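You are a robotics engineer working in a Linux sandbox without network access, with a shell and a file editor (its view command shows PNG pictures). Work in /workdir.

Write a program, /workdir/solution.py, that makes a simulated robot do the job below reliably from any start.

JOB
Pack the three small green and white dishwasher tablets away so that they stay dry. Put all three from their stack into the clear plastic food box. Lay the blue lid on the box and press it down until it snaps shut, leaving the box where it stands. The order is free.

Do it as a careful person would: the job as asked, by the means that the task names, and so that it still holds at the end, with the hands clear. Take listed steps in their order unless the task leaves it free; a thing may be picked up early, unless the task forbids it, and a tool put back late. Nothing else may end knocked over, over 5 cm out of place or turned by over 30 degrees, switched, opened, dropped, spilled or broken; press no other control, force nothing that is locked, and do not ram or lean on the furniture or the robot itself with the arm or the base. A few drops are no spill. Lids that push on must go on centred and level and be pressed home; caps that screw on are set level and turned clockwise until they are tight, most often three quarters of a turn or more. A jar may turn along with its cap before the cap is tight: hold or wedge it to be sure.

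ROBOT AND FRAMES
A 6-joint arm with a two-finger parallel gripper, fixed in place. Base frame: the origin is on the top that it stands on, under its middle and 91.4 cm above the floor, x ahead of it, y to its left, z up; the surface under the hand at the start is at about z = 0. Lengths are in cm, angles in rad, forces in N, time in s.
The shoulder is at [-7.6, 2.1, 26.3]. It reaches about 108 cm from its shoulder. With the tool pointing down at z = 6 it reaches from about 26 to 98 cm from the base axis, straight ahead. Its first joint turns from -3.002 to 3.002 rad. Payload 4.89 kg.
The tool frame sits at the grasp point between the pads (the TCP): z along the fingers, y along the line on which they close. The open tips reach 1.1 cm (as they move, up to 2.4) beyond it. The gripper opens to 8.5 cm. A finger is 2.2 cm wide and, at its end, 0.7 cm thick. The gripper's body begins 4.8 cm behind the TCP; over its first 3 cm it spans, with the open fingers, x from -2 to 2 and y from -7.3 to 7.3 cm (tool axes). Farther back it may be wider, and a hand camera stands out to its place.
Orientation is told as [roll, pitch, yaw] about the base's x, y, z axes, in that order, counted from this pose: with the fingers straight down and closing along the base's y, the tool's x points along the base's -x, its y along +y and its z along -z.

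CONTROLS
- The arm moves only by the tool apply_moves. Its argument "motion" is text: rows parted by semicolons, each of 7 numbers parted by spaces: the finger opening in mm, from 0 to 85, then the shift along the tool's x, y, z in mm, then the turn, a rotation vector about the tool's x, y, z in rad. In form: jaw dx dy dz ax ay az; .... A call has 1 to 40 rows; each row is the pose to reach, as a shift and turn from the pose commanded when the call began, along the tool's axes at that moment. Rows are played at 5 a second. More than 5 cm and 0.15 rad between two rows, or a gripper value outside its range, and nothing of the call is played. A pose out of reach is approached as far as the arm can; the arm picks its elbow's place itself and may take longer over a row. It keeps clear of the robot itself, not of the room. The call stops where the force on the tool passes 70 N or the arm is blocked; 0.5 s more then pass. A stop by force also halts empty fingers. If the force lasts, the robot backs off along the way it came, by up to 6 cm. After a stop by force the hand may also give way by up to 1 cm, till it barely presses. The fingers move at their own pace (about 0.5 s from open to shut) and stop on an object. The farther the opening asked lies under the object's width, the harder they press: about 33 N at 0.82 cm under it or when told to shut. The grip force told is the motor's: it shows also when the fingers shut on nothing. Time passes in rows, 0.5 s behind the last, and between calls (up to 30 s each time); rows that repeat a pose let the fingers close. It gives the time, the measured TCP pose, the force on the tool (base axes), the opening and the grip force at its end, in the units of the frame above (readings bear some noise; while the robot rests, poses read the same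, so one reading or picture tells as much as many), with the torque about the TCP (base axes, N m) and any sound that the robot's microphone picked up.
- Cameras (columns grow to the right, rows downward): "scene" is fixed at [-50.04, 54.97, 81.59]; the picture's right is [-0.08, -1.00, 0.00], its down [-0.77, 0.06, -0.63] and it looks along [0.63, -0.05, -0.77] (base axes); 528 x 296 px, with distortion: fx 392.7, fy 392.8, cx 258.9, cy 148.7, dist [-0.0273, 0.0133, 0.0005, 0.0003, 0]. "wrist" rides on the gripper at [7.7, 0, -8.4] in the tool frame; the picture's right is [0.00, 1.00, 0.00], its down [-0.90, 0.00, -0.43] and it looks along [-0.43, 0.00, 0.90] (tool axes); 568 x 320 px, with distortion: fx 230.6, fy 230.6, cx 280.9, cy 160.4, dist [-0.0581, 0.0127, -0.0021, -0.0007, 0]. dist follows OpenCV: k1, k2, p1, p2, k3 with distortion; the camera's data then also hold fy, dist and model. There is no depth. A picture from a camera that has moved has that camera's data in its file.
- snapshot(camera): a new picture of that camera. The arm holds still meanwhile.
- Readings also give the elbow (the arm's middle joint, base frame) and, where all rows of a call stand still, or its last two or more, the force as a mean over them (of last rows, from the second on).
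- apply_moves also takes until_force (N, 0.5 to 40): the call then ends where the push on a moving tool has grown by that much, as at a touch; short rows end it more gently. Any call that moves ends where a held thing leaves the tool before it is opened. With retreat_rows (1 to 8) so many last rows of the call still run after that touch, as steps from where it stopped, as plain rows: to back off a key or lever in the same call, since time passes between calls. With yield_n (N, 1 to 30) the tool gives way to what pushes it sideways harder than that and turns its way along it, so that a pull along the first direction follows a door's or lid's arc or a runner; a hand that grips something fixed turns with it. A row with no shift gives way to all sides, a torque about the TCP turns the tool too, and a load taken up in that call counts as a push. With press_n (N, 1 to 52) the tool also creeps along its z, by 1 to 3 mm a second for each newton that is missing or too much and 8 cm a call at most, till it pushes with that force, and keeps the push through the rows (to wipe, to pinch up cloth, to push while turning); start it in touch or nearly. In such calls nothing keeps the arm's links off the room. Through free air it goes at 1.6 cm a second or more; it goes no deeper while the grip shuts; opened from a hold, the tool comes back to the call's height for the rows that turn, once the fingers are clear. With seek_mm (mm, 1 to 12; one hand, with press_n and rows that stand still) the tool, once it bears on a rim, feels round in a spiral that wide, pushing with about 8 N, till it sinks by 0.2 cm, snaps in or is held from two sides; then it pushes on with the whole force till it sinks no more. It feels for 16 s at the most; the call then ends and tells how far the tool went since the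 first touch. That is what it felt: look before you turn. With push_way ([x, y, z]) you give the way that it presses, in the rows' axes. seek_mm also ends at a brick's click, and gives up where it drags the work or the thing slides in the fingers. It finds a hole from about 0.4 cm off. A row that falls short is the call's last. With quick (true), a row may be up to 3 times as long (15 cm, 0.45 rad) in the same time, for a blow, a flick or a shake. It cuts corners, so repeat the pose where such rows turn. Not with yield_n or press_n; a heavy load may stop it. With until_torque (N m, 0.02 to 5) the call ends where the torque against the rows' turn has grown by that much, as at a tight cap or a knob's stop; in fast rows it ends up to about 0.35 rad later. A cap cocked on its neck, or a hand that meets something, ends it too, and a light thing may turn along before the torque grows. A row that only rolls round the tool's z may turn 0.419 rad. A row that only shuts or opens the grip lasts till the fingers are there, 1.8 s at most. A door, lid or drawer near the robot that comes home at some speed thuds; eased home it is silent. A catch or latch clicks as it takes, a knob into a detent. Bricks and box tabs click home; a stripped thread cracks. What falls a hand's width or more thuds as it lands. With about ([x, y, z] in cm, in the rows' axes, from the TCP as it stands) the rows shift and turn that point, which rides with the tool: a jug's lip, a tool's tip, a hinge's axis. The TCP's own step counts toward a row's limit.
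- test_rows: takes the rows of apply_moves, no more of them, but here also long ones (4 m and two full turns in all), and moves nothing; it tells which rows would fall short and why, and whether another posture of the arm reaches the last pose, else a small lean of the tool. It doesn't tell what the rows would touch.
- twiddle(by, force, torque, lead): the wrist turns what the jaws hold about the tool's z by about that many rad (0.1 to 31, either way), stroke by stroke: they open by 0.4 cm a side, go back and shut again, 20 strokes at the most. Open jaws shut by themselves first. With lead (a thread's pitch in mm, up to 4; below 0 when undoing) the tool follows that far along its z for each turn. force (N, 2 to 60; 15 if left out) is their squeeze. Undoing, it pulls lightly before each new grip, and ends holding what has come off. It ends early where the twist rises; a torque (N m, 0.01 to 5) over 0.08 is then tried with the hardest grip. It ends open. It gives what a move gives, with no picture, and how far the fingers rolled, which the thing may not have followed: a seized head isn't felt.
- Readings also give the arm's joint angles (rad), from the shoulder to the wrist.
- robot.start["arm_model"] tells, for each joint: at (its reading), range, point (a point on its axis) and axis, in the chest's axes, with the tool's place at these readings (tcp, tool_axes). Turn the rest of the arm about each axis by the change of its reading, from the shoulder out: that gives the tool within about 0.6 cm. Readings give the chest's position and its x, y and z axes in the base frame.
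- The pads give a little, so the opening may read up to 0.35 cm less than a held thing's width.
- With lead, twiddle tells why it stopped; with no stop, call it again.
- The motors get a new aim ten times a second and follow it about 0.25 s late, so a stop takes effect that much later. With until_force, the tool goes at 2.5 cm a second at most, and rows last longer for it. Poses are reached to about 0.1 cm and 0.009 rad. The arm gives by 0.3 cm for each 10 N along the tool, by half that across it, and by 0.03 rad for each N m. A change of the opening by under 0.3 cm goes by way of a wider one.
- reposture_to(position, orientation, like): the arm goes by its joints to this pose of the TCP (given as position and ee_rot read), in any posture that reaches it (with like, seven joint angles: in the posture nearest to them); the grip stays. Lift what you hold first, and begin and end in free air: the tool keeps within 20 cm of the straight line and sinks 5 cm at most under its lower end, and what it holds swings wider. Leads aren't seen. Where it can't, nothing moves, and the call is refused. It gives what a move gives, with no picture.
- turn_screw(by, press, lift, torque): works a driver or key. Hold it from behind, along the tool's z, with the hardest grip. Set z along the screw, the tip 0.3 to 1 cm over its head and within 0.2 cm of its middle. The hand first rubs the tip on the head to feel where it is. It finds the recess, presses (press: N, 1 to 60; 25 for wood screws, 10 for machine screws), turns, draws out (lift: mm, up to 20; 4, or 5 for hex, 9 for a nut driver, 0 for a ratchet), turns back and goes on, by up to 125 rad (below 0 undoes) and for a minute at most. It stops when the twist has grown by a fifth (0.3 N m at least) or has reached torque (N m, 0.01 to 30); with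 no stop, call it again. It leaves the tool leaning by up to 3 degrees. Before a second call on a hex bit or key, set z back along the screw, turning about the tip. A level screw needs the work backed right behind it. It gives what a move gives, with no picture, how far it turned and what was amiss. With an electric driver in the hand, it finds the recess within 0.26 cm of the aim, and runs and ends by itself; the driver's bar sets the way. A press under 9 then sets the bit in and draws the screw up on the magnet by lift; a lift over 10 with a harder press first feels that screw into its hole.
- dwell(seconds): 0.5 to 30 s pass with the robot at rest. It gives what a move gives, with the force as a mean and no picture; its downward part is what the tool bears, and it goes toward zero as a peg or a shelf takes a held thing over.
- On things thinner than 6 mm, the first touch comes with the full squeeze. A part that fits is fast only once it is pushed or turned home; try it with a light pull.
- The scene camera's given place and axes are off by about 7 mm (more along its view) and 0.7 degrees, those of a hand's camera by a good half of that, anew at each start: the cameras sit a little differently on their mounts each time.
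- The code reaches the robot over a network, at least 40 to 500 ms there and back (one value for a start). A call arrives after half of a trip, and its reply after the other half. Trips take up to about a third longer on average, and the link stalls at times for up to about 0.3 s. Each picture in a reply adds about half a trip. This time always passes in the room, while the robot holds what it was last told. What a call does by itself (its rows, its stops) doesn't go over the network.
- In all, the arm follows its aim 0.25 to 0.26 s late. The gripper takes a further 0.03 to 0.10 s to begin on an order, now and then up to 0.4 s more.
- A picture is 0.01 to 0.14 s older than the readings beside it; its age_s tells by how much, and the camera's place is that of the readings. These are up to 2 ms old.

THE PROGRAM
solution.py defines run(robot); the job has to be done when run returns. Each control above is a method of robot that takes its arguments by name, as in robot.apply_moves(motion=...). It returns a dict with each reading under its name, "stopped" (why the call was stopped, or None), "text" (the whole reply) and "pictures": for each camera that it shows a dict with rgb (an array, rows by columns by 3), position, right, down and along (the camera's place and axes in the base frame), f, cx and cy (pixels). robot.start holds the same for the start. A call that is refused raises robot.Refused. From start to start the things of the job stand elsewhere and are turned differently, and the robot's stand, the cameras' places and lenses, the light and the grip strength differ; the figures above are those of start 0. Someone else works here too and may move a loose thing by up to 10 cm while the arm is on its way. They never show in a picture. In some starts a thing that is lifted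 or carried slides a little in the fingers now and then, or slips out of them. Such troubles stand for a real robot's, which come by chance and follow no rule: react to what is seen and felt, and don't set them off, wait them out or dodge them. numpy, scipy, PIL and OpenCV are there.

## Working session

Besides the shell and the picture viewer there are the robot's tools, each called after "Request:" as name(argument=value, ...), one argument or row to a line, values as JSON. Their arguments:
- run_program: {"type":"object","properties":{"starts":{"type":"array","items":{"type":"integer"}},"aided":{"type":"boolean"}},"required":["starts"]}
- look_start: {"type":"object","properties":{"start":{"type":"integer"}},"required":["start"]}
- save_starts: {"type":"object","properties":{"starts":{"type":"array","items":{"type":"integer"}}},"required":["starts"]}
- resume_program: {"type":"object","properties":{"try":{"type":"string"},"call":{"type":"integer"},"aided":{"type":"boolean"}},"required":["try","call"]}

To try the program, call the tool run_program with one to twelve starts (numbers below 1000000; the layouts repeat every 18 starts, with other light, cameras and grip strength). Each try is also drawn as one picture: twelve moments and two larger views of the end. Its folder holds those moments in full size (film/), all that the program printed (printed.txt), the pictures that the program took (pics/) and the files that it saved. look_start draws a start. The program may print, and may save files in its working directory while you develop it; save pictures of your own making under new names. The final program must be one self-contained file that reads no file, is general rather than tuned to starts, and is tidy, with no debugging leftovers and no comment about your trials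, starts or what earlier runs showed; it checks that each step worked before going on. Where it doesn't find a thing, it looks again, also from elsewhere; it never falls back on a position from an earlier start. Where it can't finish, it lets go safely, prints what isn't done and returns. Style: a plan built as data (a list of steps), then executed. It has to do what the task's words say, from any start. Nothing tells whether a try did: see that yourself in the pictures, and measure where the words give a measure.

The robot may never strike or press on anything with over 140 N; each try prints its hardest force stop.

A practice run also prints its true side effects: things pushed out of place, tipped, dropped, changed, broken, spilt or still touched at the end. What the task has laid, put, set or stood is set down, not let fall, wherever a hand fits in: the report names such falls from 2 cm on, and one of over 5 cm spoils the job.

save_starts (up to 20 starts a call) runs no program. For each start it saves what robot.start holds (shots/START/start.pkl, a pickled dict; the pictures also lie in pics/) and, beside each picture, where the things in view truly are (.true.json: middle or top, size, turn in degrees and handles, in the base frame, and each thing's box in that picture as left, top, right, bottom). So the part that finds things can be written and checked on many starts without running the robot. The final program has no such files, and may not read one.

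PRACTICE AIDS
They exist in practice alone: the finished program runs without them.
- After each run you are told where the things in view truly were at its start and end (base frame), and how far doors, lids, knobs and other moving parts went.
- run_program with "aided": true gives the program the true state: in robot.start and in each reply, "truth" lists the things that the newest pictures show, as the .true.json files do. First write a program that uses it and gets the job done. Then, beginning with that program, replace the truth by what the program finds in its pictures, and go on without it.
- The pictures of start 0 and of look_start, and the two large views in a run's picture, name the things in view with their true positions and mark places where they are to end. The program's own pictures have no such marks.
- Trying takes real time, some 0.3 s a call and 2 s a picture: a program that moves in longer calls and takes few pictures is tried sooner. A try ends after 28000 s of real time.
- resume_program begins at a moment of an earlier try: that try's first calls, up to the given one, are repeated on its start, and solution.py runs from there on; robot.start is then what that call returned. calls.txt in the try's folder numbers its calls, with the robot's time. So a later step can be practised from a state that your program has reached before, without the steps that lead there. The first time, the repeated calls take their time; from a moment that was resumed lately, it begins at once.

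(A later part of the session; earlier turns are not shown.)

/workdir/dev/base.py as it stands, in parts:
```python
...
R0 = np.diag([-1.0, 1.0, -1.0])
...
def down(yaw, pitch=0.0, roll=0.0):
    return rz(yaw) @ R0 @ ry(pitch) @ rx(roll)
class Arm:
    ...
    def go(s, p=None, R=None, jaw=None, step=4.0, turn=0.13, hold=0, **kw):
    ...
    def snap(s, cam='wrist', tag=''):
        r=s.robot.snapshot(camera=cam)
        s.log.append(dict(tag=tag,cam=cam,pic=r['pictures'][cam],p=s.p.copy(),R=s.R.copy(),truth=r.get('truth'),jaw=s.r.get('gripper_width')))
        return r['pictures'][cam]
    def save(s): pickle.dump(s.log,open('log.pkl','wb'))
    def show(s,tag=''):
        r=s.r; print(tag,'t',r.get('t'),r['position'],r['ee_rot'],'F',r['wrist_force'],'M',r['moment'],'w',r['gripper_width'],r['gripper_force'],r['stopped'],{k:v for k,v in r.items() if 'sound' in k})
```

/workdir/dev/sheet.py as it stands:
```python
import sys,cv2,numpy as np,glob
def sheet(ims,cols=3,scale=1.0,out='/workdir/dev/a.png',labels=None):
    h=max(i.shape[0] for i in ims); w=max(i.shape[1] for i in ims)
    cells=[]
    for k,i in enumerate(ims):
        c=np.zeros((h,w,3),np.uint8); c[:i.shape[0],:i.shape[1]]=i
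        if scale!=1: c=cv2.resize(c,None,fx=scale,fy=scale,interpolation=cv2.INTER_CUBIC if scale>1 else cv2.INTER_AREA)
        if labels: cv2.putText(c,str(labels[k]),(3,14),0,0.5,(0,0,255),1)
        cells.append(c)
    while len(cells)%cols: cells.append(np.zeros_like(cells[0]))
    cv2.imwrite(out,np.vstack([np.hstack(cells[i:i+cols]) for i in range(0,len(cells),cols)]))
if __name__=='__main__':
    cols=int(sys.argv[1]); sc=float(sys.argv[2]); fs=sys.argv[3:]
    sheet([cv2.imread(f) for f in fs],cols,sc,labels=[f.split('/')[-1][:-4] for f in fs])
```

Request:
run_program(
  starts=[0],
  aided=true,
)

```text
start 0: the program ran to its end; ended at 107 s after 72 calls; force stops 0; side effects: none; picture: runs/003_start0/film.png
truly, at the start (base frame, cm): dishwasher tablet middle [4.0, 40.0, 4.0], turned -90.0 degrees; food box top [1.1, 57.0, 0.4], turned -61.0 degrees; dishwasher tablet middle [4.0, 40.0, 2.4], turned -90.0 degrees; dishwasher tablet middle [4.0, 40.0, 0.8], turned -90.0 degrees; food box middle [1.1, 57.0, 3.0], turned -61.0 degrees; lid middle [4.0, 83.0, 1.8], turned -90.0 degrees; cereal bowl middle [25.0, 81.0, 3.4], turned -90.0 degrees; dinner plate middle [29.5, 58.5, 1.3], turned -90.0 degrees
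truly, at the end (base frame, cm): dishwasher tablet middle [4.0, 40.0, 4.0], turned -90.0 degrees; food box top [1.1, 57.0, 0.4], turned -61.0 degrees; dishwasher tablet middle [4.0, 40.0, 2.4], turned -90.0 degrees; dishwasher tablet middle [4.0, 40.0, 0.8], turned -90.0 degrees; food box middle [1.1, 57.0, 3.0], turned -61.0 degrees; dishwasher program dial middle [-7.2, 64.8, -13.7], turned to 0.0 degrees (shut 0.0, open 240.0); dishwasher power button middle [-6.3, 70.8, -14.3], slid to -0.0 (shut 0.0, open 0.2); lid middle [4.0, 83.0, 1.8], turned -90.0 degrees; dinner plate middle [29.5, 58.5, 1.3], turned -90.0 degrees; cereal bowl middle [25.0, 81.0, 3.4], turned -90.0 degrees; dish brush middle [19.5, 27.0, 2.0], turned -87.0 degrees; teacup middle [31.5, 38.5, 3.1], turned 160.0 degrees
truly, parts that move: dishwasher power button slides from 0 (shut) to 2 (open) mm: -0 at the start, -0 to -0 on the way, -0 at the end; dishwasher program dial turns from 0 (shut) to 240 (open) degrees: 0 at the start, 0 to 0 on the way, 0 at the end; kettle switch turns from 0 (shut) to 14 (open) degrees: 0 at the start, 0 to 0 on the way, 0 at the end; kitchen scale tare button slides from 0 (shut) to 2 (open) mm: -0 at the start, -0 to -0 on the way, -0 at the end; end drawer slides from 0 (shut) to 420 (open) mm: 0 at the start, 0 to 0 on the way, 0 at the end
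table shut [3.97, 70.91, 2.39] [-0.6, -0.2, -0.1] 0.0 True
    [3.97, 70.92, 2.39] [0.5, 0.4, -0.3]
table 20 [4.05, 71.07, 2.42] [-0.3, -0.2, 0.1] 1.98 True
    [4.02, 70.99, 2.43] [0.5, 0.3, 0.4]
table 40 [3.99, 70.95, 2.26] [0.1, 0.2, 1.0] 3.99 True
    [3.99, 70.95, 2.27] [-0.1, 0.5, 0.0]
table 60 [3.96, 70.98, 1.9] [-0.2, 0.2, 0.2] 6.01 True
    [3.97, 70.98, 1.9] [-0.1, -0.7, 0.1]
table 85 [3.92, 70.97, 1.09] [0.6, -1.0, 1.3] 8.5 True
    [3.92, 70.97, 1.09] [-0.2, -0.2, 0.8]
lid 83.0 [4.0, 83.02, 4.7] [-0.1, -0.1, 0.8] 0.0 True
    [4.0, 83.02, 4.7] [-0.8, -0.1, 0.2]
lid 78.0 [4.06, 78.03, 4.7] [-0.5, -0.6, 0.4] 0.0 True
    [3.94, 78.04, 4.7] [-0.4, 0.7, 1.1]
lid 77.2 [3.97, 77.25, 4.69] [-0.2, -0.3, 0.1] 0.0 True
    [3.97, 77.25, 4.69] [0.3, -0.3, -0.2]
lid 76.8 [4.07, 76.79, 4.69] [-0.6, -0.5, 0.2] 0.0 True
    [4.07, 76.8, 4.69] [-1.4, 0.8, 0.2]
lid 76.4 [3.93, 76.41, 4.71] [0.8, 0.2, 1.7] 0.0 True
    [3.93, 76.41, 4.71] [-0.4, -0.3, 0.4]
lid 76.0 [4.06, 76.01, 5.06] [0.3, 0.8, 0.7] 0.0 True
    [4.16, 75.99, 5.06] [0.2, 0.7, 0.4]
lid 75.0 [4.07, 74.99, 5.05] [-0.1, -0.2, 1.0] 0.0 True
    [4.08, 74.99, 5.05] [-0.4, -0.2, 0.7]
lid 74.5 [3.9, 74.54, 5.06] [-0.7, 0.1, 0.5] 0.0 True
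    [3.9, 74.54, 5.06] [0.0, 0.5, 0.5]
v t 98.4 [-5.89, 83.18, 11.79] [0.011, -0.499, -0.007] F [-0.7, -1.2, 0.3] M [0.0, 0.01, -0.03] w 8.46 0.0 None {}
v t 100.0 [-6.1, 82.97, 9.15] [-0.005, -0.899, 0.003] F [0.2, 0.3, 0.0] M [-0.01, 0.0, -0.02] w 8.46 0.0 None {}
v t 101.2 [-5.95, 83.03, 6.92] [-0.003, -1.15, 0.005] F [0.1, 0.0, -1.4] M [-0.02, -0.01, -0.01] w 8.46 0.0 None {}
v t 102.5 [-5.9, 73.79, 7.04] [0.0, -1.152, 0.006] F [0.3, -0.1, 0.8] M [0.01, 0.04, 0.02] w 8.46 0.0 None {}
v t 104.9 [-7.89, 57.2, 10.0] [0.004, -1.152, -0.005] F [0.5, 0.1, 0.4] M [0.0, 0.0, 0.01] w 8.46 0.1 None {}
v t 106.6 [-5.8, 57.0, 11.53] [-0.011, -1.033, 0.377] F [-0.2, 0.0, -0.1] M [0.01, 0.01, 0.01] w 8.46 0.1 None {}
```

```bash
cd /workdir; python3 dev/sheet.py 2 1.4 $(ls runs/003_start0/pics/*_wrist.png | tail -6)
```

```text
(no output)
```

View /workdir/dev/a.png

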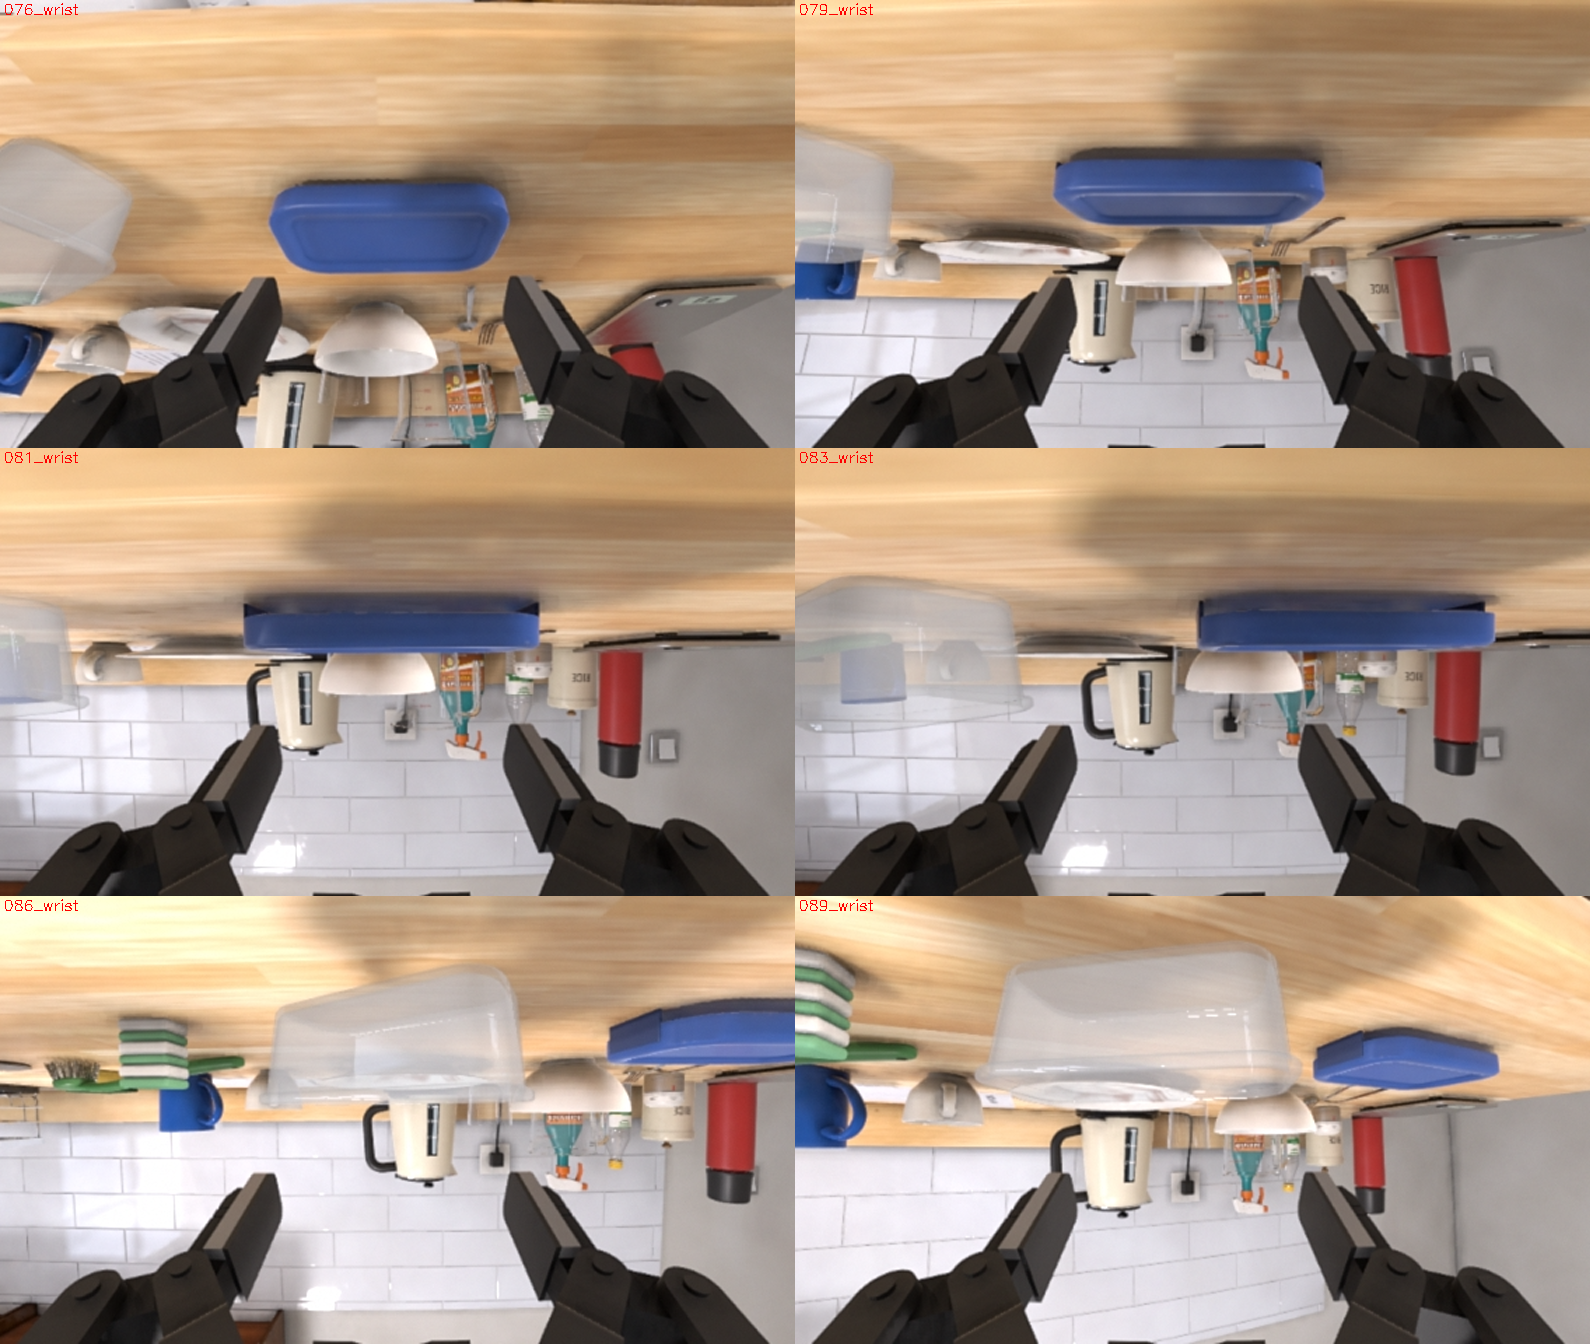

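```bash
cd /workdir; cat > dev/e3.py <<'E'
def tr(r,names=('lid','food box')):
    for t in r.get('truth') or []:
        if t['name'] in names and 'centre' in t: print('      ',t['name'],t['centre'],t['yaw'],t['tilt'],t['foot_top_z'])
def run(robot):
    a=Arm(robot)
    def look(tag,cam='wrist'):
        a.snap(cam,tag); print(tag); tr(a.log[-1])
    yaw=np.pi/2
    off=4.35
    g=np.array([4-off,83,4.77])
    a.go(g+[0,0,4],down(yaw),jaw=24,hold=2)
    a.go(g,step=1,hold=2); a.show('down'); look('down')
    a.go(jaw=12,hold=2); a.show('12')
    a.go(jaw=0,hold=3); a.show('shut'); look('shut')
    a.go(g+[0,0,3],step=0.5,hold=2); a.show('up'); look('up')
    a.go(g+[0,0,9],step=2,hold=2); a.show('up'); look('up'); look('up','scene')
    by=np.radians(119)
    c=np.array([1.1,57,0.0]); R=down(by)
    p=c+R[:,1]*off
    a.go(p+[0,0,14],R,hold=2); a.go(p+[0,0,13],R,hold=2); a.show('over'); look('over')
    for z in np.arange(11.6,8.0,-0.2):
        a.go(p+[0,0,z],R,hold=3); a.show('z %.1f'%z)
        if a.r['wrist_force'][2]>6: break
    look('on'); look('on','scene')
    a.go(jaw=24,hold=3); a.go(a.p+[0,0,6],step=1); look('released')
    a.go(c+[0,0,13],jaw=0,hold=2); look('above')
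    r=a.go(c+[0,0,7],step=0.2,until_force=3); a.show('touch')
    z=a.p[2]
    for i in range(14):
        r=a.go(a.p*[1,1,0]+[0,0,a.p[2]-0.15],hold=3); a.show('press')
        extra=[l for l in r['text'].split('\n') if not l.split(':')[0] in ('t','position','ee_rot','wrist_force','moment','gripper_width','gripper_force','joint angles','elbow','chest position','chest axes',"joints allow a turn about the tool's z of")]
        if extra: print(extra)
        if r['wrist_force'][2]>45: break
    a.go(c+[0,0,16]); look('end')
    a.go([-8,57,11],down(0.5,-1.0),jaw=85); look('side')
    a.save()
E
cat dev/base.py dev/e3.py > solution.py
```

```text
(no output)
```

Request:
run_program(
  starts=[0],
  aided=true,
)

```text
start 0: the program ran to its end; ended at 72 s after 55 calls; force stops 0; side effects: none; picture: runs/004_start0/film.png
truly, at the start (base frame, cm): dishwasher tablet middle [4.0, 40.0, 4.0], turned -90.0 degrees; food box top [1.1, 57.0, 0.4], turned -61.0 degrees; dishwasher tablet middle [4.0, 40.0, 2.4], turned -90.0 degrees; dishwasher tablet middle [4.0, 40.0, 0.8], turned -90.0 degrees; food box middle [1.1, 57.0, 3.0], turned -61.0 degrees; lid middle [4.0, 83.0, 1.8], turned -90.0 degrees; cereal bowl middle [25.0, 81.0, 3.4], turned -90.0 degrees; dinner plate middle [29.5, 58.5, 1.3], turned -90.0 degrees
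truly, at the end (base frame, cm): dishwasher tablet middle [4.0, 40.0, 4.0], turned -90.0 degrees; food box top [1.8, 57.6, 0.4], turned -61.0 degrees; dishwasher tablet middle [4.0, 40.0, 2.4], turned -90.0 degrees; dishwasher tablet middle [4.0, 40.0, 0.8], turned -90.0 degrees; food box middle [1.8, 57.6, 3.0], turned -61.0 degrees; lid middle [1.9, 57.6, 6.1], turned -61.0 degrees; dishwasher program dial middle [-7.2, 64.8, -13.7], turned to 0.0 degrees (shut 0.0, open 240.0); dishwasher power button middle [-6.3, 70.8, -14.3], slid to -0.0 (shut 0.0, open 0.2); dinner plate middle [29.5, 58.5, 1.3], turned -90.0 degrees; cereal bowl middle [25.0, 81.0, 3.4], turned -90.0 degrees; dish brush middle [19.5, 27.0, 2.0], turned -87.0 degrees
truly, parts that move: dishwasher power button slides from 0 (shut) to 2 (open) mm: -0 at the start, -0 to -0 on the way, -0 at the end; dishwasher program dial turns from 0 (shut) to 240 (open) degrees: 0 at the start, 0 to 0 on the way, 0 at the end; kitchen scale tare button slides from 0 (shut) to 2 (open) mm: -0 at the start, -0 to -0 on the way, -0 at the end; end drawer slides from 0 (shut) to 420 (open) mm: 0 at the start, 0 to 0 on the way, 0 at the end; kettle switch turns from 0 (shut) to 14 (open) degrees: 0 at the start, 0 to 0 on the way, 0 at the end
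 changed by as much as was asked; the commanded pose now lies on the row's line, as far along as the tool got {}
press t 49.3 [0.96, 57.01, 8.88] [0.005, -0.002, 2.077] F [-0.4, -1.5, 5.1] M [-0.03, 0.03, 0.0] w 0.0 23.3 None {}
['mean force: [-0.04, -1.35, 4.65]']
press t 50.7 [0.96, 57.01, 8.88] [0.003, -0.004, 2.077] F [-0.4, -0.3, 6.1] M [-0.01, -0.02, -0.02] w 0.0 22.8 None {}
['mean force: [-0.26, 0.36, 6.59]']
press t 52.0 [0.96, 57.03, 8.86] [0.005, -0.002, 2.077] F [-0.1, -3.4, 12.4] M [-0.07, -0.02, 0.03] w 0.0 23.4 None {}
['mean force: [-0.29, -3.21, 12.5]']
press t 53.4 [0.95, 57.04, 8.85] [0.0, -0.004, 2.077] F [1.5, -2.1, 16.2] M [-0.11, -0.07, -0.02] w 0.0 23.5 None {}
['mean force: [1.63, -3.06, 16.34]']
press t 54.8 [0.95, 57.05, 8.85] [0.003, -0.004, 2.077] F [-0.7, -2.9, 19.6] M [-0.09, -0.02, 0.0] w 0.0 22.5 None {}
['mean force: [-0.88, -2.83, 19.02]']
press t 56.1 [0.96, 57.08, 8.87] [0.003, -0.004, 2.077] F [0.6, -2.7, 21.2] M [-0.12, -0.02, -0.03] w 0.0 23.2 None {}
['mean force: [-0.68, -3.85, 21.21]']
press t 57.5 [0.96, 57.11, 8.87] [0.002, -0.004, 2.077] F [-0.1, -4.4, 26.6] M [-0.18, -0.02, -0.01] w 0.0 23.1 None {}
['mean force: [-0.75, -4.79, 26.42]']
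press t 58.9 [0.98, 57.14, 8.85] [0.002, -0.004, 2.077] F [-1.8, -5.4, 29.1] M [-0.15, 0.01, 0.01] w 0.0 22.8 None {}
['mean force: [-0.97, -5.77, 29.16]']
press t 60.2 [0.99, 57.16, 8.85] [0.0, -0.005, 2.077] F [-1.1, -4.1, 34.4] M [-0.2, 0.0, -0.04] w 0.0 23.1 None {}
['mean force: [-1.18, -4.93, 32.87]']
press t 61.6 [0.97, 57.19, 8.84] [-0.002, -0.005, 2.077] F [1.2, -5.8, 35.5] M [-0.21, -0.1, -0.03] w 0.0 23.5 None {}
['mean force: [1.2, -5.78, 35.56]']
press t 63.0 [0.93, 57.22, 8.81] [-0.002, -0.005, 2.077] F [1.2, -6.7, 39.5] M [-0.21, -0.09, -0.05] w 0.0 22.7 None {}
['mean force: [1.23, -7.15, 40.35]']
press t 64.4 [0.94, 57.26, 8.81] [0.0, -0.005, 2.077] F [-0.9, -7.3, 42.6] M [-0.26, 0.01, -0.06] w 0.0 23.1 None {}
['mean force: [-1.17, -7.25, 42.74]']
press t 65.7 [0.98, 57.31, 8.83] [0.0, -0.005, 2.077] F [-1.2, -7.4, 44.7] M [-0.28, -0.03, -0.06] w 0.0 23.0 None {}
['mean force: [-1.67, -7.52, 45.25]']
press t 67.1 [0.99, 57.34, 8.83] [-0.002, -0.007, 2.077] F [-0.7, -5.9, 49.1] M [-0.32, -0.03, -0.04] w 0.0 23.0 None {}
['mean force: [-1.42, -6.59, 49.48]']
end
       food box [1.8, 57.6, 3.0] -61.0 0 [0.0, 6.1]
       lid [1.9, 57.6, 6.1] -61.0 0 [5.2, 6.9]
side
       food box [1.8, 57.6, 3.0] -61.0 0 [0.0, 6.1]
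       lid [1.9, 57.6, 6.1] -61.0 0 [5.2, 6.9]
```

```bash
cd /workdir; cut -c1-200 runs/004_start0/printed.txt | head -52;  python3 dev/sheet.py 3 1 $(ls runs/004_start0/pics/*.png | tail -n +3)
```

```text
down t 5.5 [-0.36, 82.93, 4.87] [-0.002, 0.002, 1.571] F [-0.3, 0.4, 0.4] M [-0.03, -0.01, -0.01] w 2.4 0.0 None {}
down
       food box [1.1, 57.0, 3.0] -61.0 0 [0.0, 6.1]
       lid [4.0, 83.0, 1.8] -90.0 0 [1.0, 2.7]
12 t 7.0 [-0.36, 82.93, 4.87] [-0.002, 0.002, 1.571] F [-0.1, 0.3, 0.0] M [-0.01, 0.0, 0.01] w 1.19 0.0 None {}
shut t 8.6 [-0.36, 82.93, 4.87] [-0.002, 0.002, 1.571] F [-0.8, 0.3, 0.3] M [-0.04, -0.05, 0.01] w 1.19 33.0 None {}
shut
       food box [1.1, 57.0, 3.0] -61.0 0 [0.0, 6.1]
       lid [3.9, 83.0, 1.8] -90.0 0 [1.0, 2.7]
up t 10.8 [-0.35, 83.04, 7.53] [-0.002, 0.002, 1.571] F [0.5, -0.1, 0.3] M [0.02, 0.0, 0.02] w 1.19 33.1 None {}
up
       food box [1.1, 57.0, 3.0] -61.0 0 [0.0, 6.1]
       lid [3.9, 83.1, 4.5] -90.0 0 [3.7, 5.4]
up t 12.7 [-0.26, 82.97, 13.78] [-0.002, 0.004, 1.571] F [-0.2, 0.3, 0.0] M [-0.02, 0.04, 0.01] w 1.19 32.7 None {}
up
       food box [1.1, 57.0, 3.0] -61.0 0 [0.0, 6.1]
       lid [4.0, 83.0, 10.8] -90.0 0 [9.9, 11.6]
up
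       food box [1.1, 57.0, 3.0] -61.0 0 [0.0, 6.1]
       lid [4.0, 83.0, 10.8] -90.0 0 [9.9, 11.6]
over t 16.7 [-2.65, 54.9, 12.95] [-0.002, 0.004, 2.081] F [-0.4, -0.3, -0.3] M [0.01, 0.02, -0.02] w 1.19 32.8 None {}
over
       food box [1.1, 57.0, 3.0] -61.0 0 [0.0, 6.1]
       lid [1.1, 57.0, 9.9] -61.0 1 [9.0, 10.8]
z 11.6 t 18.1 [-2.66, 54.83, 11.54] [-0.002, 0.003, 2.072] F [0.3, 0.6, -0.7] M [-0.03, 0.01, -0.01] w 1.19 32.6 None {}
z 11.4 t 19.5 [-2.77, 54.9, 11.37] [0.0, 0.003, 2.08] F [0.8, 0.1, 0.3] M [-0.02, 0.05, 0.02] w 1.19 33.1 None {}
z 11.2 t 20.9 [-2.76, 54.9, 11.24] [0.002, -0.009, 2.08] F [0.4, -0.2, -1.1] M [-0.04, 0.0, -0.02] w 1.19 32.9 None {}
z 11.0 t 22.2 [-2.69, 54.79, 10.99] [0.0, 0.003, 2.072] F [0.5, 0.1, -0.6] M [-0.03, 0.02, 0.0] w 1.19 33.0 None {}
z 10.8 t 23.6 [-2.64, 54.96, 10.79] [0.0, 0.003, 2.081] F [0.1, 0.4, 0.0] M [0.0, 0.03, 0.04] w 1.19 32.4 None {}
z 10.6 t 25.0 [-2.66, 54.89, 10.56] [-0.002, -0.002, 2.075] F [0.5, -0.2, -0.2] M [-0.01, -0.01, 0.04] w 1.19 32.7 None {}
z 10.4 t 26.4 [-2.77, 54.89, 10.48] [-0.002, -0.002, 2.075] F [-0.6, 0.5, -0.5] M [0.01, 0.0, -0.01] w 1.19 32.9 None {}
z 10.2 t 27.7 [-2.78, 54.81, 10.17] [-0.002, -0.002, 2.075] F [0.3, 0.2, -0.7] M [-0.02, 0.0, -0.01] w 1.19 33.1 None {}
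z 10.0 t 29.1 [-2.62, 54.91, 9.99] [-0.003, 0.003, 2.086] F [-0.5, -0.2, 2.2] M [0.19, -0.16, 0.06] w 1.19 33.2 None {}
z 9.8 t 30.4 [-2.72, 54.95, 9.66] [0.009, 0.0, 2.072] F [-0.6, -0.3, -0.3] M [-0.01, 0.0, 0.01] w 0.0 24.5 stopped in row 4: the held thing left the tool; the commanded pose is now the measured one {}
z 9.6 t 31.7 [-2.73, 54.95, 9.66] [0.002, 0.005, 2.072] F [0.2, -0.2, -0.1] M [0.02, -0.02, -0.02] w 0.0 24.6 None {}
z 9.4 t 33.1 [-2.63, 54.85, 9.4] [-0.003, -0.002, 2.08] F [-0.9, 0.0, 0.5] M [-0.04, -0.02, 0.01] w 0.0 24.3 None {}
z 9.2 t 34.5 [-2.73, 54.86, 9.2] [-0.003, -0.002, 2.08] F [0.1, -0.4, -0.1] M [-0.02, 0.0, 0.01] w 0.0 24.7 None {}
z 9.0 t 35.8 [-2.73, 54.91, 9.18] [0.0, 0.004, 2.072] F [0.0, -0.5, 4.3] M [-0.01, 0.0, -0.02] w 0.0 24.8 None {}
z 8.8 t 37.2 [-2.74, 54.97, 9.18] [0.005, -0.002, 2.077] F [-0.2, -3.6, 13.5] M [-0.08, -0.08, -0.05] w 0.0 24.7 None {}
on
       food box [1.1, 57.1, 3.0] -61.0 0 [0.0, 6.1]
       lid [0.9, 57.1, 6.6] -61.0 9 [4.9, 8.2]
on
       food box [1.1, 57.1, 3.0] -61.0 0 [0.0, 6.1]
       lid [0.9, 57.1, 6.6] -61.0 9 [4.9, 8.2]
released
       food box [1.8, 57.6, 3.0] -61.0 0 [0.0, 6.1]
       lid [1.9, 57.6, 6.1] -61.0 0 [5.2, 6.9]
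above
       food box [1.8, 57.6, 3.0] -61.0 0 [0.0, 6.1]
       lid [1.9, 57.6, 6.1] -61.0 0 [5.2, 6.9]
touch t 47.9 [0.96, 57.01, 8.9] [0.005, -0.002, 2.079] F [-0.2, -0.3, 0.3] M [-0.02, -0.01, -0.01] w 0.0 23.9 stopped in row 23: the force on the tool changed by as much as was asked; the commanded po
```

View /workdir/dev/a.png

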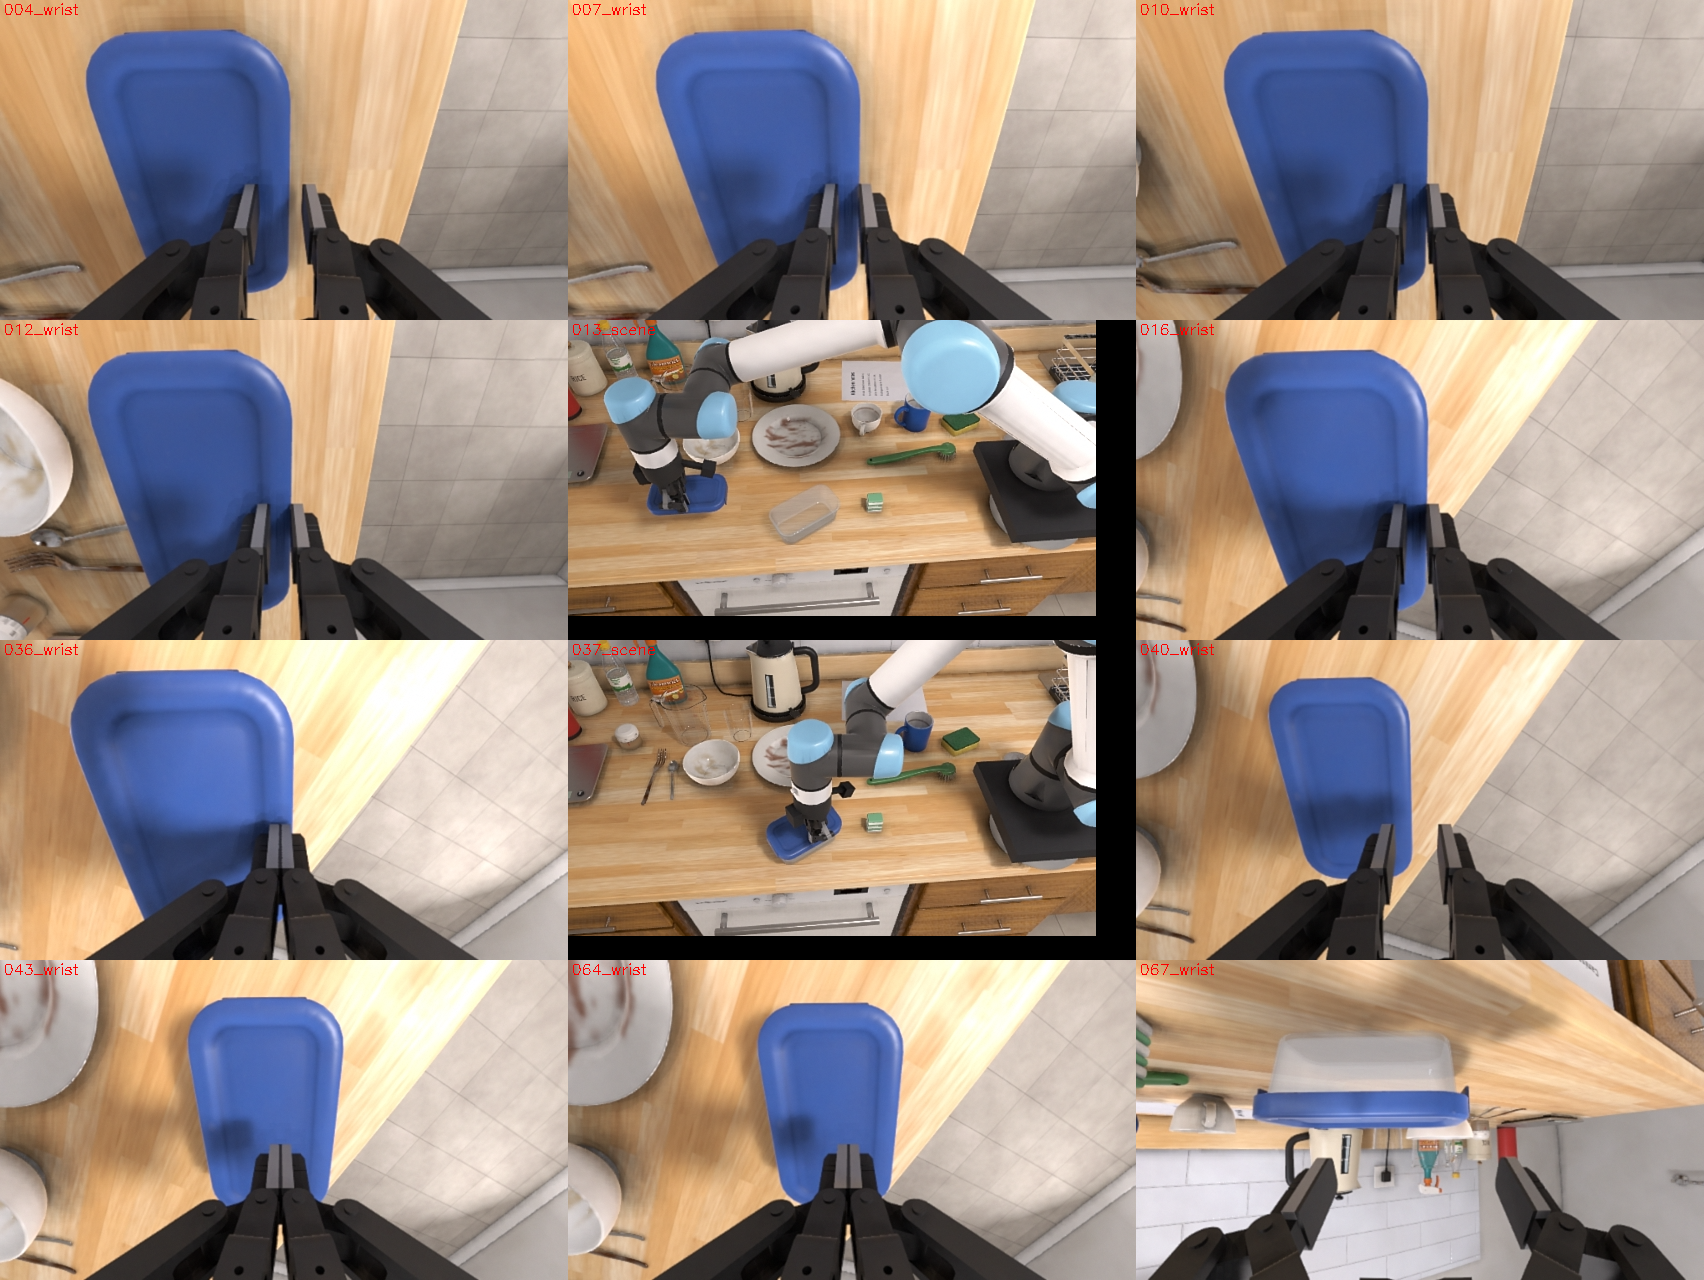

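```bash
cd /workdir; cat > dev/e4.py <<'E'
KN=('t','position','ee_rot','wrist_force','moment','gripper_width','gripper_force','joint angles','elbow','chest position','chest axes',"joints allow a turn about the tool's z of",'mean force')
def tr(r,names=('lid','food box')):
    return ' | '.join('%s %s %s %s %s'%(t['name'],t['centre'],t['yaw'],t['tilt'],t['foot_top_z']) for t in r.get('truth') or [] if t['name'] in names and 'centre' in t)
def run(robot):
    a=Arm(robot)
    take=a.take
    def tk(r):
        extra=[l[:90] for l in r['text'].split('\n') if not l.split(':')[0] in KN]
        if extra: print('   >>',extra,[k for k in r if k not in KN+('text','truth','pictures','stopped')])
        return take(r)
    a.take=tk
    def show(tag):
        r=a.r; print(tag,r['position'],r['ee_rot'],r.get('mean force',r['wrist_force']),r['moment'],r['gripper_width'])
    def look(tag,cam='wrist'):
        a.snap(cam,tag); print(tag,tr(a.log[-1]))
    yaw=np.pi/2
    off=4.3
    g=np.array([4-off,83,4.77])
    a.go(g+[0,0,4],down(yaw),jaw=24,hold=2)
    a.go(g+[0,0,0.5],step=1,hold=2);a.go(g,step=1,hold=2); show('down')
    a.go(jaw=0,hold=3); show('shut')
    a.go(g+[0,0,9],step=1,hold=2); show('up')
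    by=np.radians(119)
    c=np.array([1.1,57,0.0]); R=down(by)
    p=c+R[:,1]*off
    a.go(p+[0,0,14],R,hold=2); a.go(p+[0,0,11.5],R,hold=2); show('over'); look('over')
    a.go(p+[0,0,8.8],R,step=0.1,until_force=1); show('laid'); look('laid')
    a.go(jaw=20,hold=3); show('open'); look('open')
    a.go(a.p+[0,0,6],step=1); look('released')
    home=a.p.copy()
    a.go([-8,57,14],down(0.5,-1.0),jaw=85); a.go([-6,57,12]); look('side'); a.go([-8,57,16])
    a.go(c+[0,0,14],R,jaw=0,hold=2); look('above')
    r=a.go(c+[0,0,7],step=0.2,until_force=1); show('touch')
    for i in range(14):
        r=a.go(a.p*[1,1,0]+[0,0,a.p[2]-0.15],hold=3); show('press')
        if r['wrist_force'][2]>45: break
    a.go(c+[0,0,16]); look('end')
    a.go([-8,57,14],down(0.5,-1.0),jaw=85); a.go([-6,57,12]); look('side')
    a.save()
E
cat dev/base.py dev/e4.py > solution.py
```

```text
(no output)
```

Request:
run_program(
  starts=[0],
  aided=true,
)

```text
start 0: the program ran to its end; ended at 60 s after 40 calls; force stops 0; side effects: none; picture: runs/005_start0/film.png
truly, at the start (base frame, cm): dishwasher tablet middle [4.0, 40.0, 4.0], turned -90.0 degrees; food box top [1.1, 57.0, 0.4], turned -61.0 degrees; dishwasher tablet middle [4.0, 40.0, 2.4], turned -90.0 degrees; dishwasher tablet middle [4.0, 40.0, 0.8], turned -90.0 degrees; food box middle [1.1, 57.0, 3.0], turned -61.0 degrees; lid middle [4.0, 83.0, 1.8], turned -90.0 degrees; cereal bowl middle [25.0, 81.0, 3.4], turned -90.0 degrees; dinner plate middle [29.5, 58.5, 1.3], turned -90.0 degrees
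truly, at the end (base frame, cm): dishwasher tablet middle [4.0, 40.0, 4.0], turned -90.0 degrees; food box top [1.0, 56.7, 0.4], turned -61.0 degrees; dishwasher tablet middle [4.0, 40.0, 2.4], turned -90.0 degrees; dishwasher tablet middle [4.0, 40.0, 0.8], turned -90.0 degrees; food box middle [1.0, 56.7, 3.0], turned -61.0 degrees; lid middle [0.7, 57.2, 6.8], turned -62.0 degrees; dishwasher program dial middle [-7.2, 64.8, -13.7], turned to 0.0 degrees (shut 0.0, open 240.0); dishwasher power button middle [-6.3, 70.8, -14.3], slid to -0.0 (shut 0.0, open 0.2); dinner plate middle [29.5, 58.5, 1.3], turned -90.0 degrees; cereal bowl middle [25.0, 81.0, 3.4], turned -90.0 degrees; dish brush middle [19.5, 27.0, 2.0], turned -87.0 degrees; teacup middle [31.5, 38.5, 3.1], turned 160.0 degrees
truly, parts that move: dishwasher power button slides from 0 (shut) to 2 (open) mm: -0 at the start, -0 to -0 on the way, -0 at the end; dishwasher program dial turns from 0 (shut) to 240 (open) degrees: 0 at the start, 0 to 0 on the way, 0 at the end; kitchen scale tare button slides from 0 (shut) to 2 (open) mm: -0 at the start, -0 to -0 on the way, -0 at the end; end drawer slides from 0 (shut) to 420 (open) mm: 0 at the start, 0 to 0 on the way, 0 at the end
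opped in row 9: the force on the tool changed by as much as was asked; the commanded pos'] ['stopped in row 9']
laid [-2.83, 55.15, 10.8] [-0.004, 0.004, 2.077] [0.0, 0.2, 0.7] [-0.01, -0.01, 0.0] 1.17
laid food box [1.1, 57.0, 3.0] -61.0 0 [0.0, 6.1] | lid [1.0, 57.2, 7.9] -61.0 0 [7.0, 8.8]
open [-2.83, 55.15, 10.8] [-0.004, 0.004, 2.077] [-0.02, 0.06, -0.23] [-0.01, -0.01, 0.01] 2.01
open food box [1.1, 57.0, 3.0] -61.0 0 [0.0, 6.1] | lid [0.7, 57.1, 7.1] -62.0 10 [4.6, 9.5]
released food box [1.1, 57.0, 3.0] -61.0 0 [0.0, 6.1] | lid [0.7, 57.1, 7.1] -62.0 10 [4.6, 9.5]
side food box [1.1, 57.0, 3.0] -61.0 0 [0.0, 6.1] | lid [0.7, 57.1, 7.1] -62.0 10 [4.6, 9.5]
above food box [1.1, 57.0, 3.0] -61.0 0 [0.0, 6.1] | lid [0.7, 57.1, 7.1] -62.0 10 [4.6, 9.5]
   >> ['stopped in row 22: the force on the tool changed by as much as was asked; the commanded po'] ['stopped in row 22']
touch [1.08, 57.01, 10.14] [-0.007, 0.0, 2.071] [0.0, -0.8, 0.5] [-0.01, -0.03, 0.04] 0.03
press [1.08, 57.01, 10.11] [-0.007, 0.002, 2.071] [0.05, -0.1, 2.11] [0.0, -0.03, -0.01] 0.03
press [1.08, 57.04, 10.05] [-0.008, 0.002, 2.071] [-0.11, -0.6, 6.94] [-0.09, -0.06, -0.02] 0.03
press [1.08, 57.07, 10.04] [-0.009, 0.004, 2.071] [-0.46, -1.75, 10.0] [-0.12, -0.07, -0.01] 0.03
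press [1.08, 57.1, 10.06] [-0.009, 0.004, 2.071] [-0.71, -1.88, 12.33] [-0.13, -0.08, 0.01] 0.03
press [1.12, 57.12, 10.05] [-0.009, 0.0, 2.072] [-2.98, -0.84, 17.13] [-0.17, -0.01, 0.01] 0.03
press [1.13, 57.14, 10.04] [-0.011, 0.002, 2.072] [-0.79, -1.71, 19.3] [-0.22, -0.14, -0.02] 0.03
press [1.15, 57.18, 10.02] [-0.011, 0.004, 2.072] [-1.31, -2.21, 21.98] [-0.27, -0.12, -0.01] 0.03
press [1.21, 57.2, 9.78] [-0.014, 0.002, 2.072] [1.8, 0.46, 21.39] [-0.17, -0.16, 0.11] 0.03
press [1.2, 57.23, 9.78] [-0.014, 0.002, 2.072] [1.59, -0.18, 23.83] [-0.23, -0.2, 0.05] 0.03
press [1.16, 57.27, 9.8] [-0.014, 0.004, 2.072] [1.27, -0.65, 26.15] [-0.23, -0.16, 0.08] 0.03
press [1.14, 57.33, 9.75] [-0.014, 0.003, 2.07] [1.07, -1.83, 31.11] [-0.32, -0.2, -0.09] 0.03
press [1.14, 57.35, 9.75] [-0.014, 0.0, 2.071] [-1.22, 0.24, 33.39] [-0.24, -0.16, 0.08] 0.03
press [1.12, 57.37, 9.74] [-0.018, 0.0, 2.072] [0.66, 1.73, 37.18] [-0.26, -0.29, 0.11] 0.03
press [1.12, 57.38, 9.74] [-0.015, 0.0, 2.07] [-1.42, 1.23, 39.82] [-0.29, -0.28, 0.12] 0.03
end food box [1.0, 56.7, 3.0] -61.0 0 [0.0, 6.1] | lid [0.7, 57.2, 6.8] -62.0 7 [4.9, 8.8]
side food box [1.0, 56.7, 3.0] -61.0 0 [0.0, 6.1] | lid [0.7, 57.2, 6.8] -62.0 7 [4.9, 8.8]
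```

```bash
cd /workdir; cat > dev/e5.py <<'E'
def run(robot):
    r=robot.start
    P=np.array(r['position']); R=Rot.from_euler('xyz', r['ee_rot']).as_matrix() @ R0
    st=dict(P=P,R=R)
    def go(p,Q=None,hold=0,tag='',step=4,**kw):
        Q=st['R'] if Q is None else Q
        p=np.array(p,float); w=Rot.from_matrix(st['R'].T@Q).as_rotvec(); d=st['R'].T@(p-st['P'])
        n=max(1,int(np.ceil(max(np.linalg.norm(d)/step,np.linalg.norm(w)/0.13))))
        rows=['85 '+' '.join('%.4f'%v for v in list(d*10*i/n)+list(w*i/n)) for i in range(1,n+1)]
        rows+=[rows[-1]]*hold
        r=robot.apply_moves(motion=';'.join(rows),**kw)
        dp=p-st['P']
        st['P']=p; st['R']=Q
        Rm=Rot.from_euler('xyz', r['ee_rot']).as_matrix() @ R0
        print(tag,np.round(dp,2),'err',np.round(np.array(r['position'])-p,2),np.round(Rot.from_matrix(Rm@Q.T).as_rotvec()*1000,0),r['joint angles'],r['stopped'] or '')
        return r
    c=np.array([0,57,16.0]); Q=down(2.0)
    go(c,Q)
    for i in range(3): go(c,tag='same')
    for i in range(2):
        go(c+[0,0,2]); go(c)
    go(c+[2,0,0]); go(c); go(c+[-2,0,0]); go(c); go(c+[0,2,0]); go(c);go(c+[0,-2,0]); go(c)
    for i in range(1,7): go(c+[0.05*i,0,0],tag='x')
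    for i in range(1,7): go(c+[0.3,0.05*i,0],tag='y')
    for i in range(1,7): go(c+[0.3,0.3,-0.2*i],tag='z')
    for i in range(1,4): go(c+[0.3,0.3,-1.2-1*i],tag='zslow',step=0.1,until_force=5)
E
cat dev/base.py dev/e5.py > solution.py
```

```text
(no output)
```

Request:
run_program(
  starts=[0],
  aided=true,
)

```text
start 0: the program ran to its end; ended at 37 s after 37 calls; force stops 0; side effects: none; picture: runs/006_start0/film.png
truly, at the start (base frame, cm): dishwasher tablet middle [4.0, 40.0, 4.0], turned -90.0 degrees; food box top [1.1, 57.0, 0.4], turned -61.0 degrees; dishwasher tablet middle [4.0, 40.0, 2.4], turned -90.0 degrees; dishwasher tablet middle [4.0, 40.0, 0.8], turned -90.0 degrees; food box middle [1.1, 57.0, 3.0], turned -61.0 degrees; lid middle [4.0, 83.0, 1.8], turned -90.0 degrees; cereal bowl middle [25.0, 81.0, 3.4], turned -90.0 degrees; dinner plate middle [29.5, 58.5, 1.3], turned -90.0 degrees
truly, at the end (base frame, cm): dishwasher tablet middle [4.0, 40.0, 4.0], turned -90.0 degrees; food box top [1.1, 57.0, 0.4], turned -61.0 degrees; dishwasher tablet middle [4.0, 40.0, 2.4], turned -90.0 degrees; dishwasher tablet middle [4.0, 40.0, 0.8], turned -90.0 degrees; food box middle [1.1, 57.0, 3.0], turned -61.0 degrees; dishwasher program dial middle [-7.2, 64.8, -13.7], turned to 0.0 degrees (shut 0.0, open 240.0); lid middle [4.0, 83.0, 1.8], turned -90.0 degrees; dishwasher power button middle [-6.3, 70.8, -14.3], slid to -0.0 (shut 0.0, open 0.2); dinner plate middle [29.5, 58.5, 1.3], turned -90.0 degrees; cereal bowl middle [25.0, 81.0, 3.4], turned -90.0 degrees; dish brush middle [19.5, 27.0, 2.0], turned -87.0 degrees
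truly, parts that move: dishwasher program dial turns from 0 (shut) to 240 (open) degrees: 0 at the start, 0 to 0 on the way, 0 at the end; dishwasher power button slides from 0 (shut) to 2 (open) mm: -0 at the start, -0 to -0 on the way, -0 at the end; kettle switch turns from 0 (shut) to 14 (open) degrees: 0 at the start, 0 to 0 on the way, 0 at the end
 [1. 4. 0.] [1.436, 0.386, 0.0, 1.897, 2.281, 1.567, -0.562] 
 [ 0. -2.  0.] err [0.01 0.02 0.1 ] [1. 4. 0.] [1.433, 0.346, 0.0, 1.951, 2.295, 1.567, -0.567] 
 [0. 2. 0.] err [-0.06  0.    0.09] [-3.  2. -0.] [1.44, 0.384, 0.0, 1.892, 2.272, 1.569, -0.56] 
x [0.05 0.   0.  ] err [ 0.03 -0.05 -0.05] [-1.  3. -0.] [1.436, 0.384, 0.0, 1.894, 2.278, 1.569, -0.564] 
x [0.05 0.   0.  ] err [ 0.    0.06 -0.03] [-1.  3. -0.] [1.438, 0.387, 0.0, 1.892, 2.276, 1.569, -0.564] 
x [0.05 0.   0.  ] err [ 0.03  0.04 -0.03] [-1.  3. -0.] [1.435, 0.386, 0.0, 1.892, 2.276, 1.569, -0.565] 
x [0.05 0.   0.  ] err [ 0.1   0.05 -0.04] [-1.  3. -0.] [1.433, 0.386, 0.0, 1.892, 2.276, 1.569, -0.567] 
x [0.05 0.   0.  ] err [ 0.05  0.05 -0.04] [-1.  3. -0.] [1.433, 0.386, 0.0, 1.892, 2.276, 1.569, -0.567] 
x [0.05 0.   0.  ] err [-0.    0.05 -0.04] [-1.  3. -0.] [1.433, 0.386, 0.0, 1.892, 2.276, 1.569, -0.567] 
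y [-0.    0.05  0.  ] err [ 0.    0.   -0.04] [-1.  3. -0.] [1.433, 0.386, 0.0, 1.892, 2.276, 1.569, -0.567] 
y [0.   0.05 0.  ] err [ 0.01  0.06 -0.03] [-1.  3. -0.] [1.433, 0.387, 0.0, 1.888, 2.276, 1.569, -0.567] 
y [0.   0.05 0.  ] err [ 0.01  0.01 -0.03] [-1.  3. -0.] [1.433, 0.387, 0.0, 1.89, 2.276, 1.569, -0.567] 
y [0.   0.05 0.  ] err [ 0.01  0.05 -0.03] [-1.  3. -0.] [1.435, 0.389, 0.0, 1.887, 2.274, 1.569, -0.567] 
y [0.   0.05 0.  ] err [ 0.01  0.   -0.03] [-1.  3. -0.] [1.435, 0.389, 0.0, 1.887, 2.274, 1.569, -0.567] 
y [0.   0.05 0.  ] err [ 0.01  0.07 -0.05] [-1.  3. -0.] [1.435, 0.393, 0.0, 1.883, 2.274, 1.569, -0.565] 
z [ 0.   0.  -0.2] err [ 0.01  0.04 -0.05] [-1.  3. -0.] [1.435, 0.394, 0.0, 1.887, 2.279, 1.569, -0.567] 
z [ 0.   0.  -0.2] err [ 0.    0.02 -0.06] [-1.  3. -0.] [1.435, 0.398, 0.0, 1.888, 2.283, 1.569, -0.567] 
z [ 0.   0.  -0.2] err [-0.06 -0.05 -0.1 ] [-1.  3. -0.] [1.435, 0.401, 0.0, 1.892, 2.29, 1.569, -0.565] 
z [ 0.   0.  -0.2] err [-0.05  0.03 -0.12] [-1.  3. -0.] [1.435, 0.407, 0.0, 1.89, 2.295, 1.569, -0.565] 
z [ 0.   0.  -0.2] err [-0.04  0.07 -0.12] [-1.  3. -0.] [1.435, 0.41, 0.0, 1.892, 2.3, 1.569, -0.565] 
z [ 0.   0.  -0.2] err [-0.05  0.05 -0.13] [-1.  3. -0.] [1.435, 0.412, 0.0, 1.894, 2.306, 1.569, -0.565] 
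zslow [ 0.  0. -1.] err [ 0.01  0.01 -0.11] [-1.  3. -0.] [1.433, 0.429, 0.0, 1.904, 2.33, 1.569, -0.567] 
zslow [ 0.  0. -1.] err [0.05 0.05 0.01] [-1.  3. -0.] [1.433, 0.445, 0.0, 1.908, 2.351, 1.569, -0.567] 
zslow [ 0.  0. -1.] err [ 0.02  0.06 -0.01] [-1.  3. -0.] [1.433, 0.463, 0.0, 1.915, 2.375, 1.569, -0.567]
```

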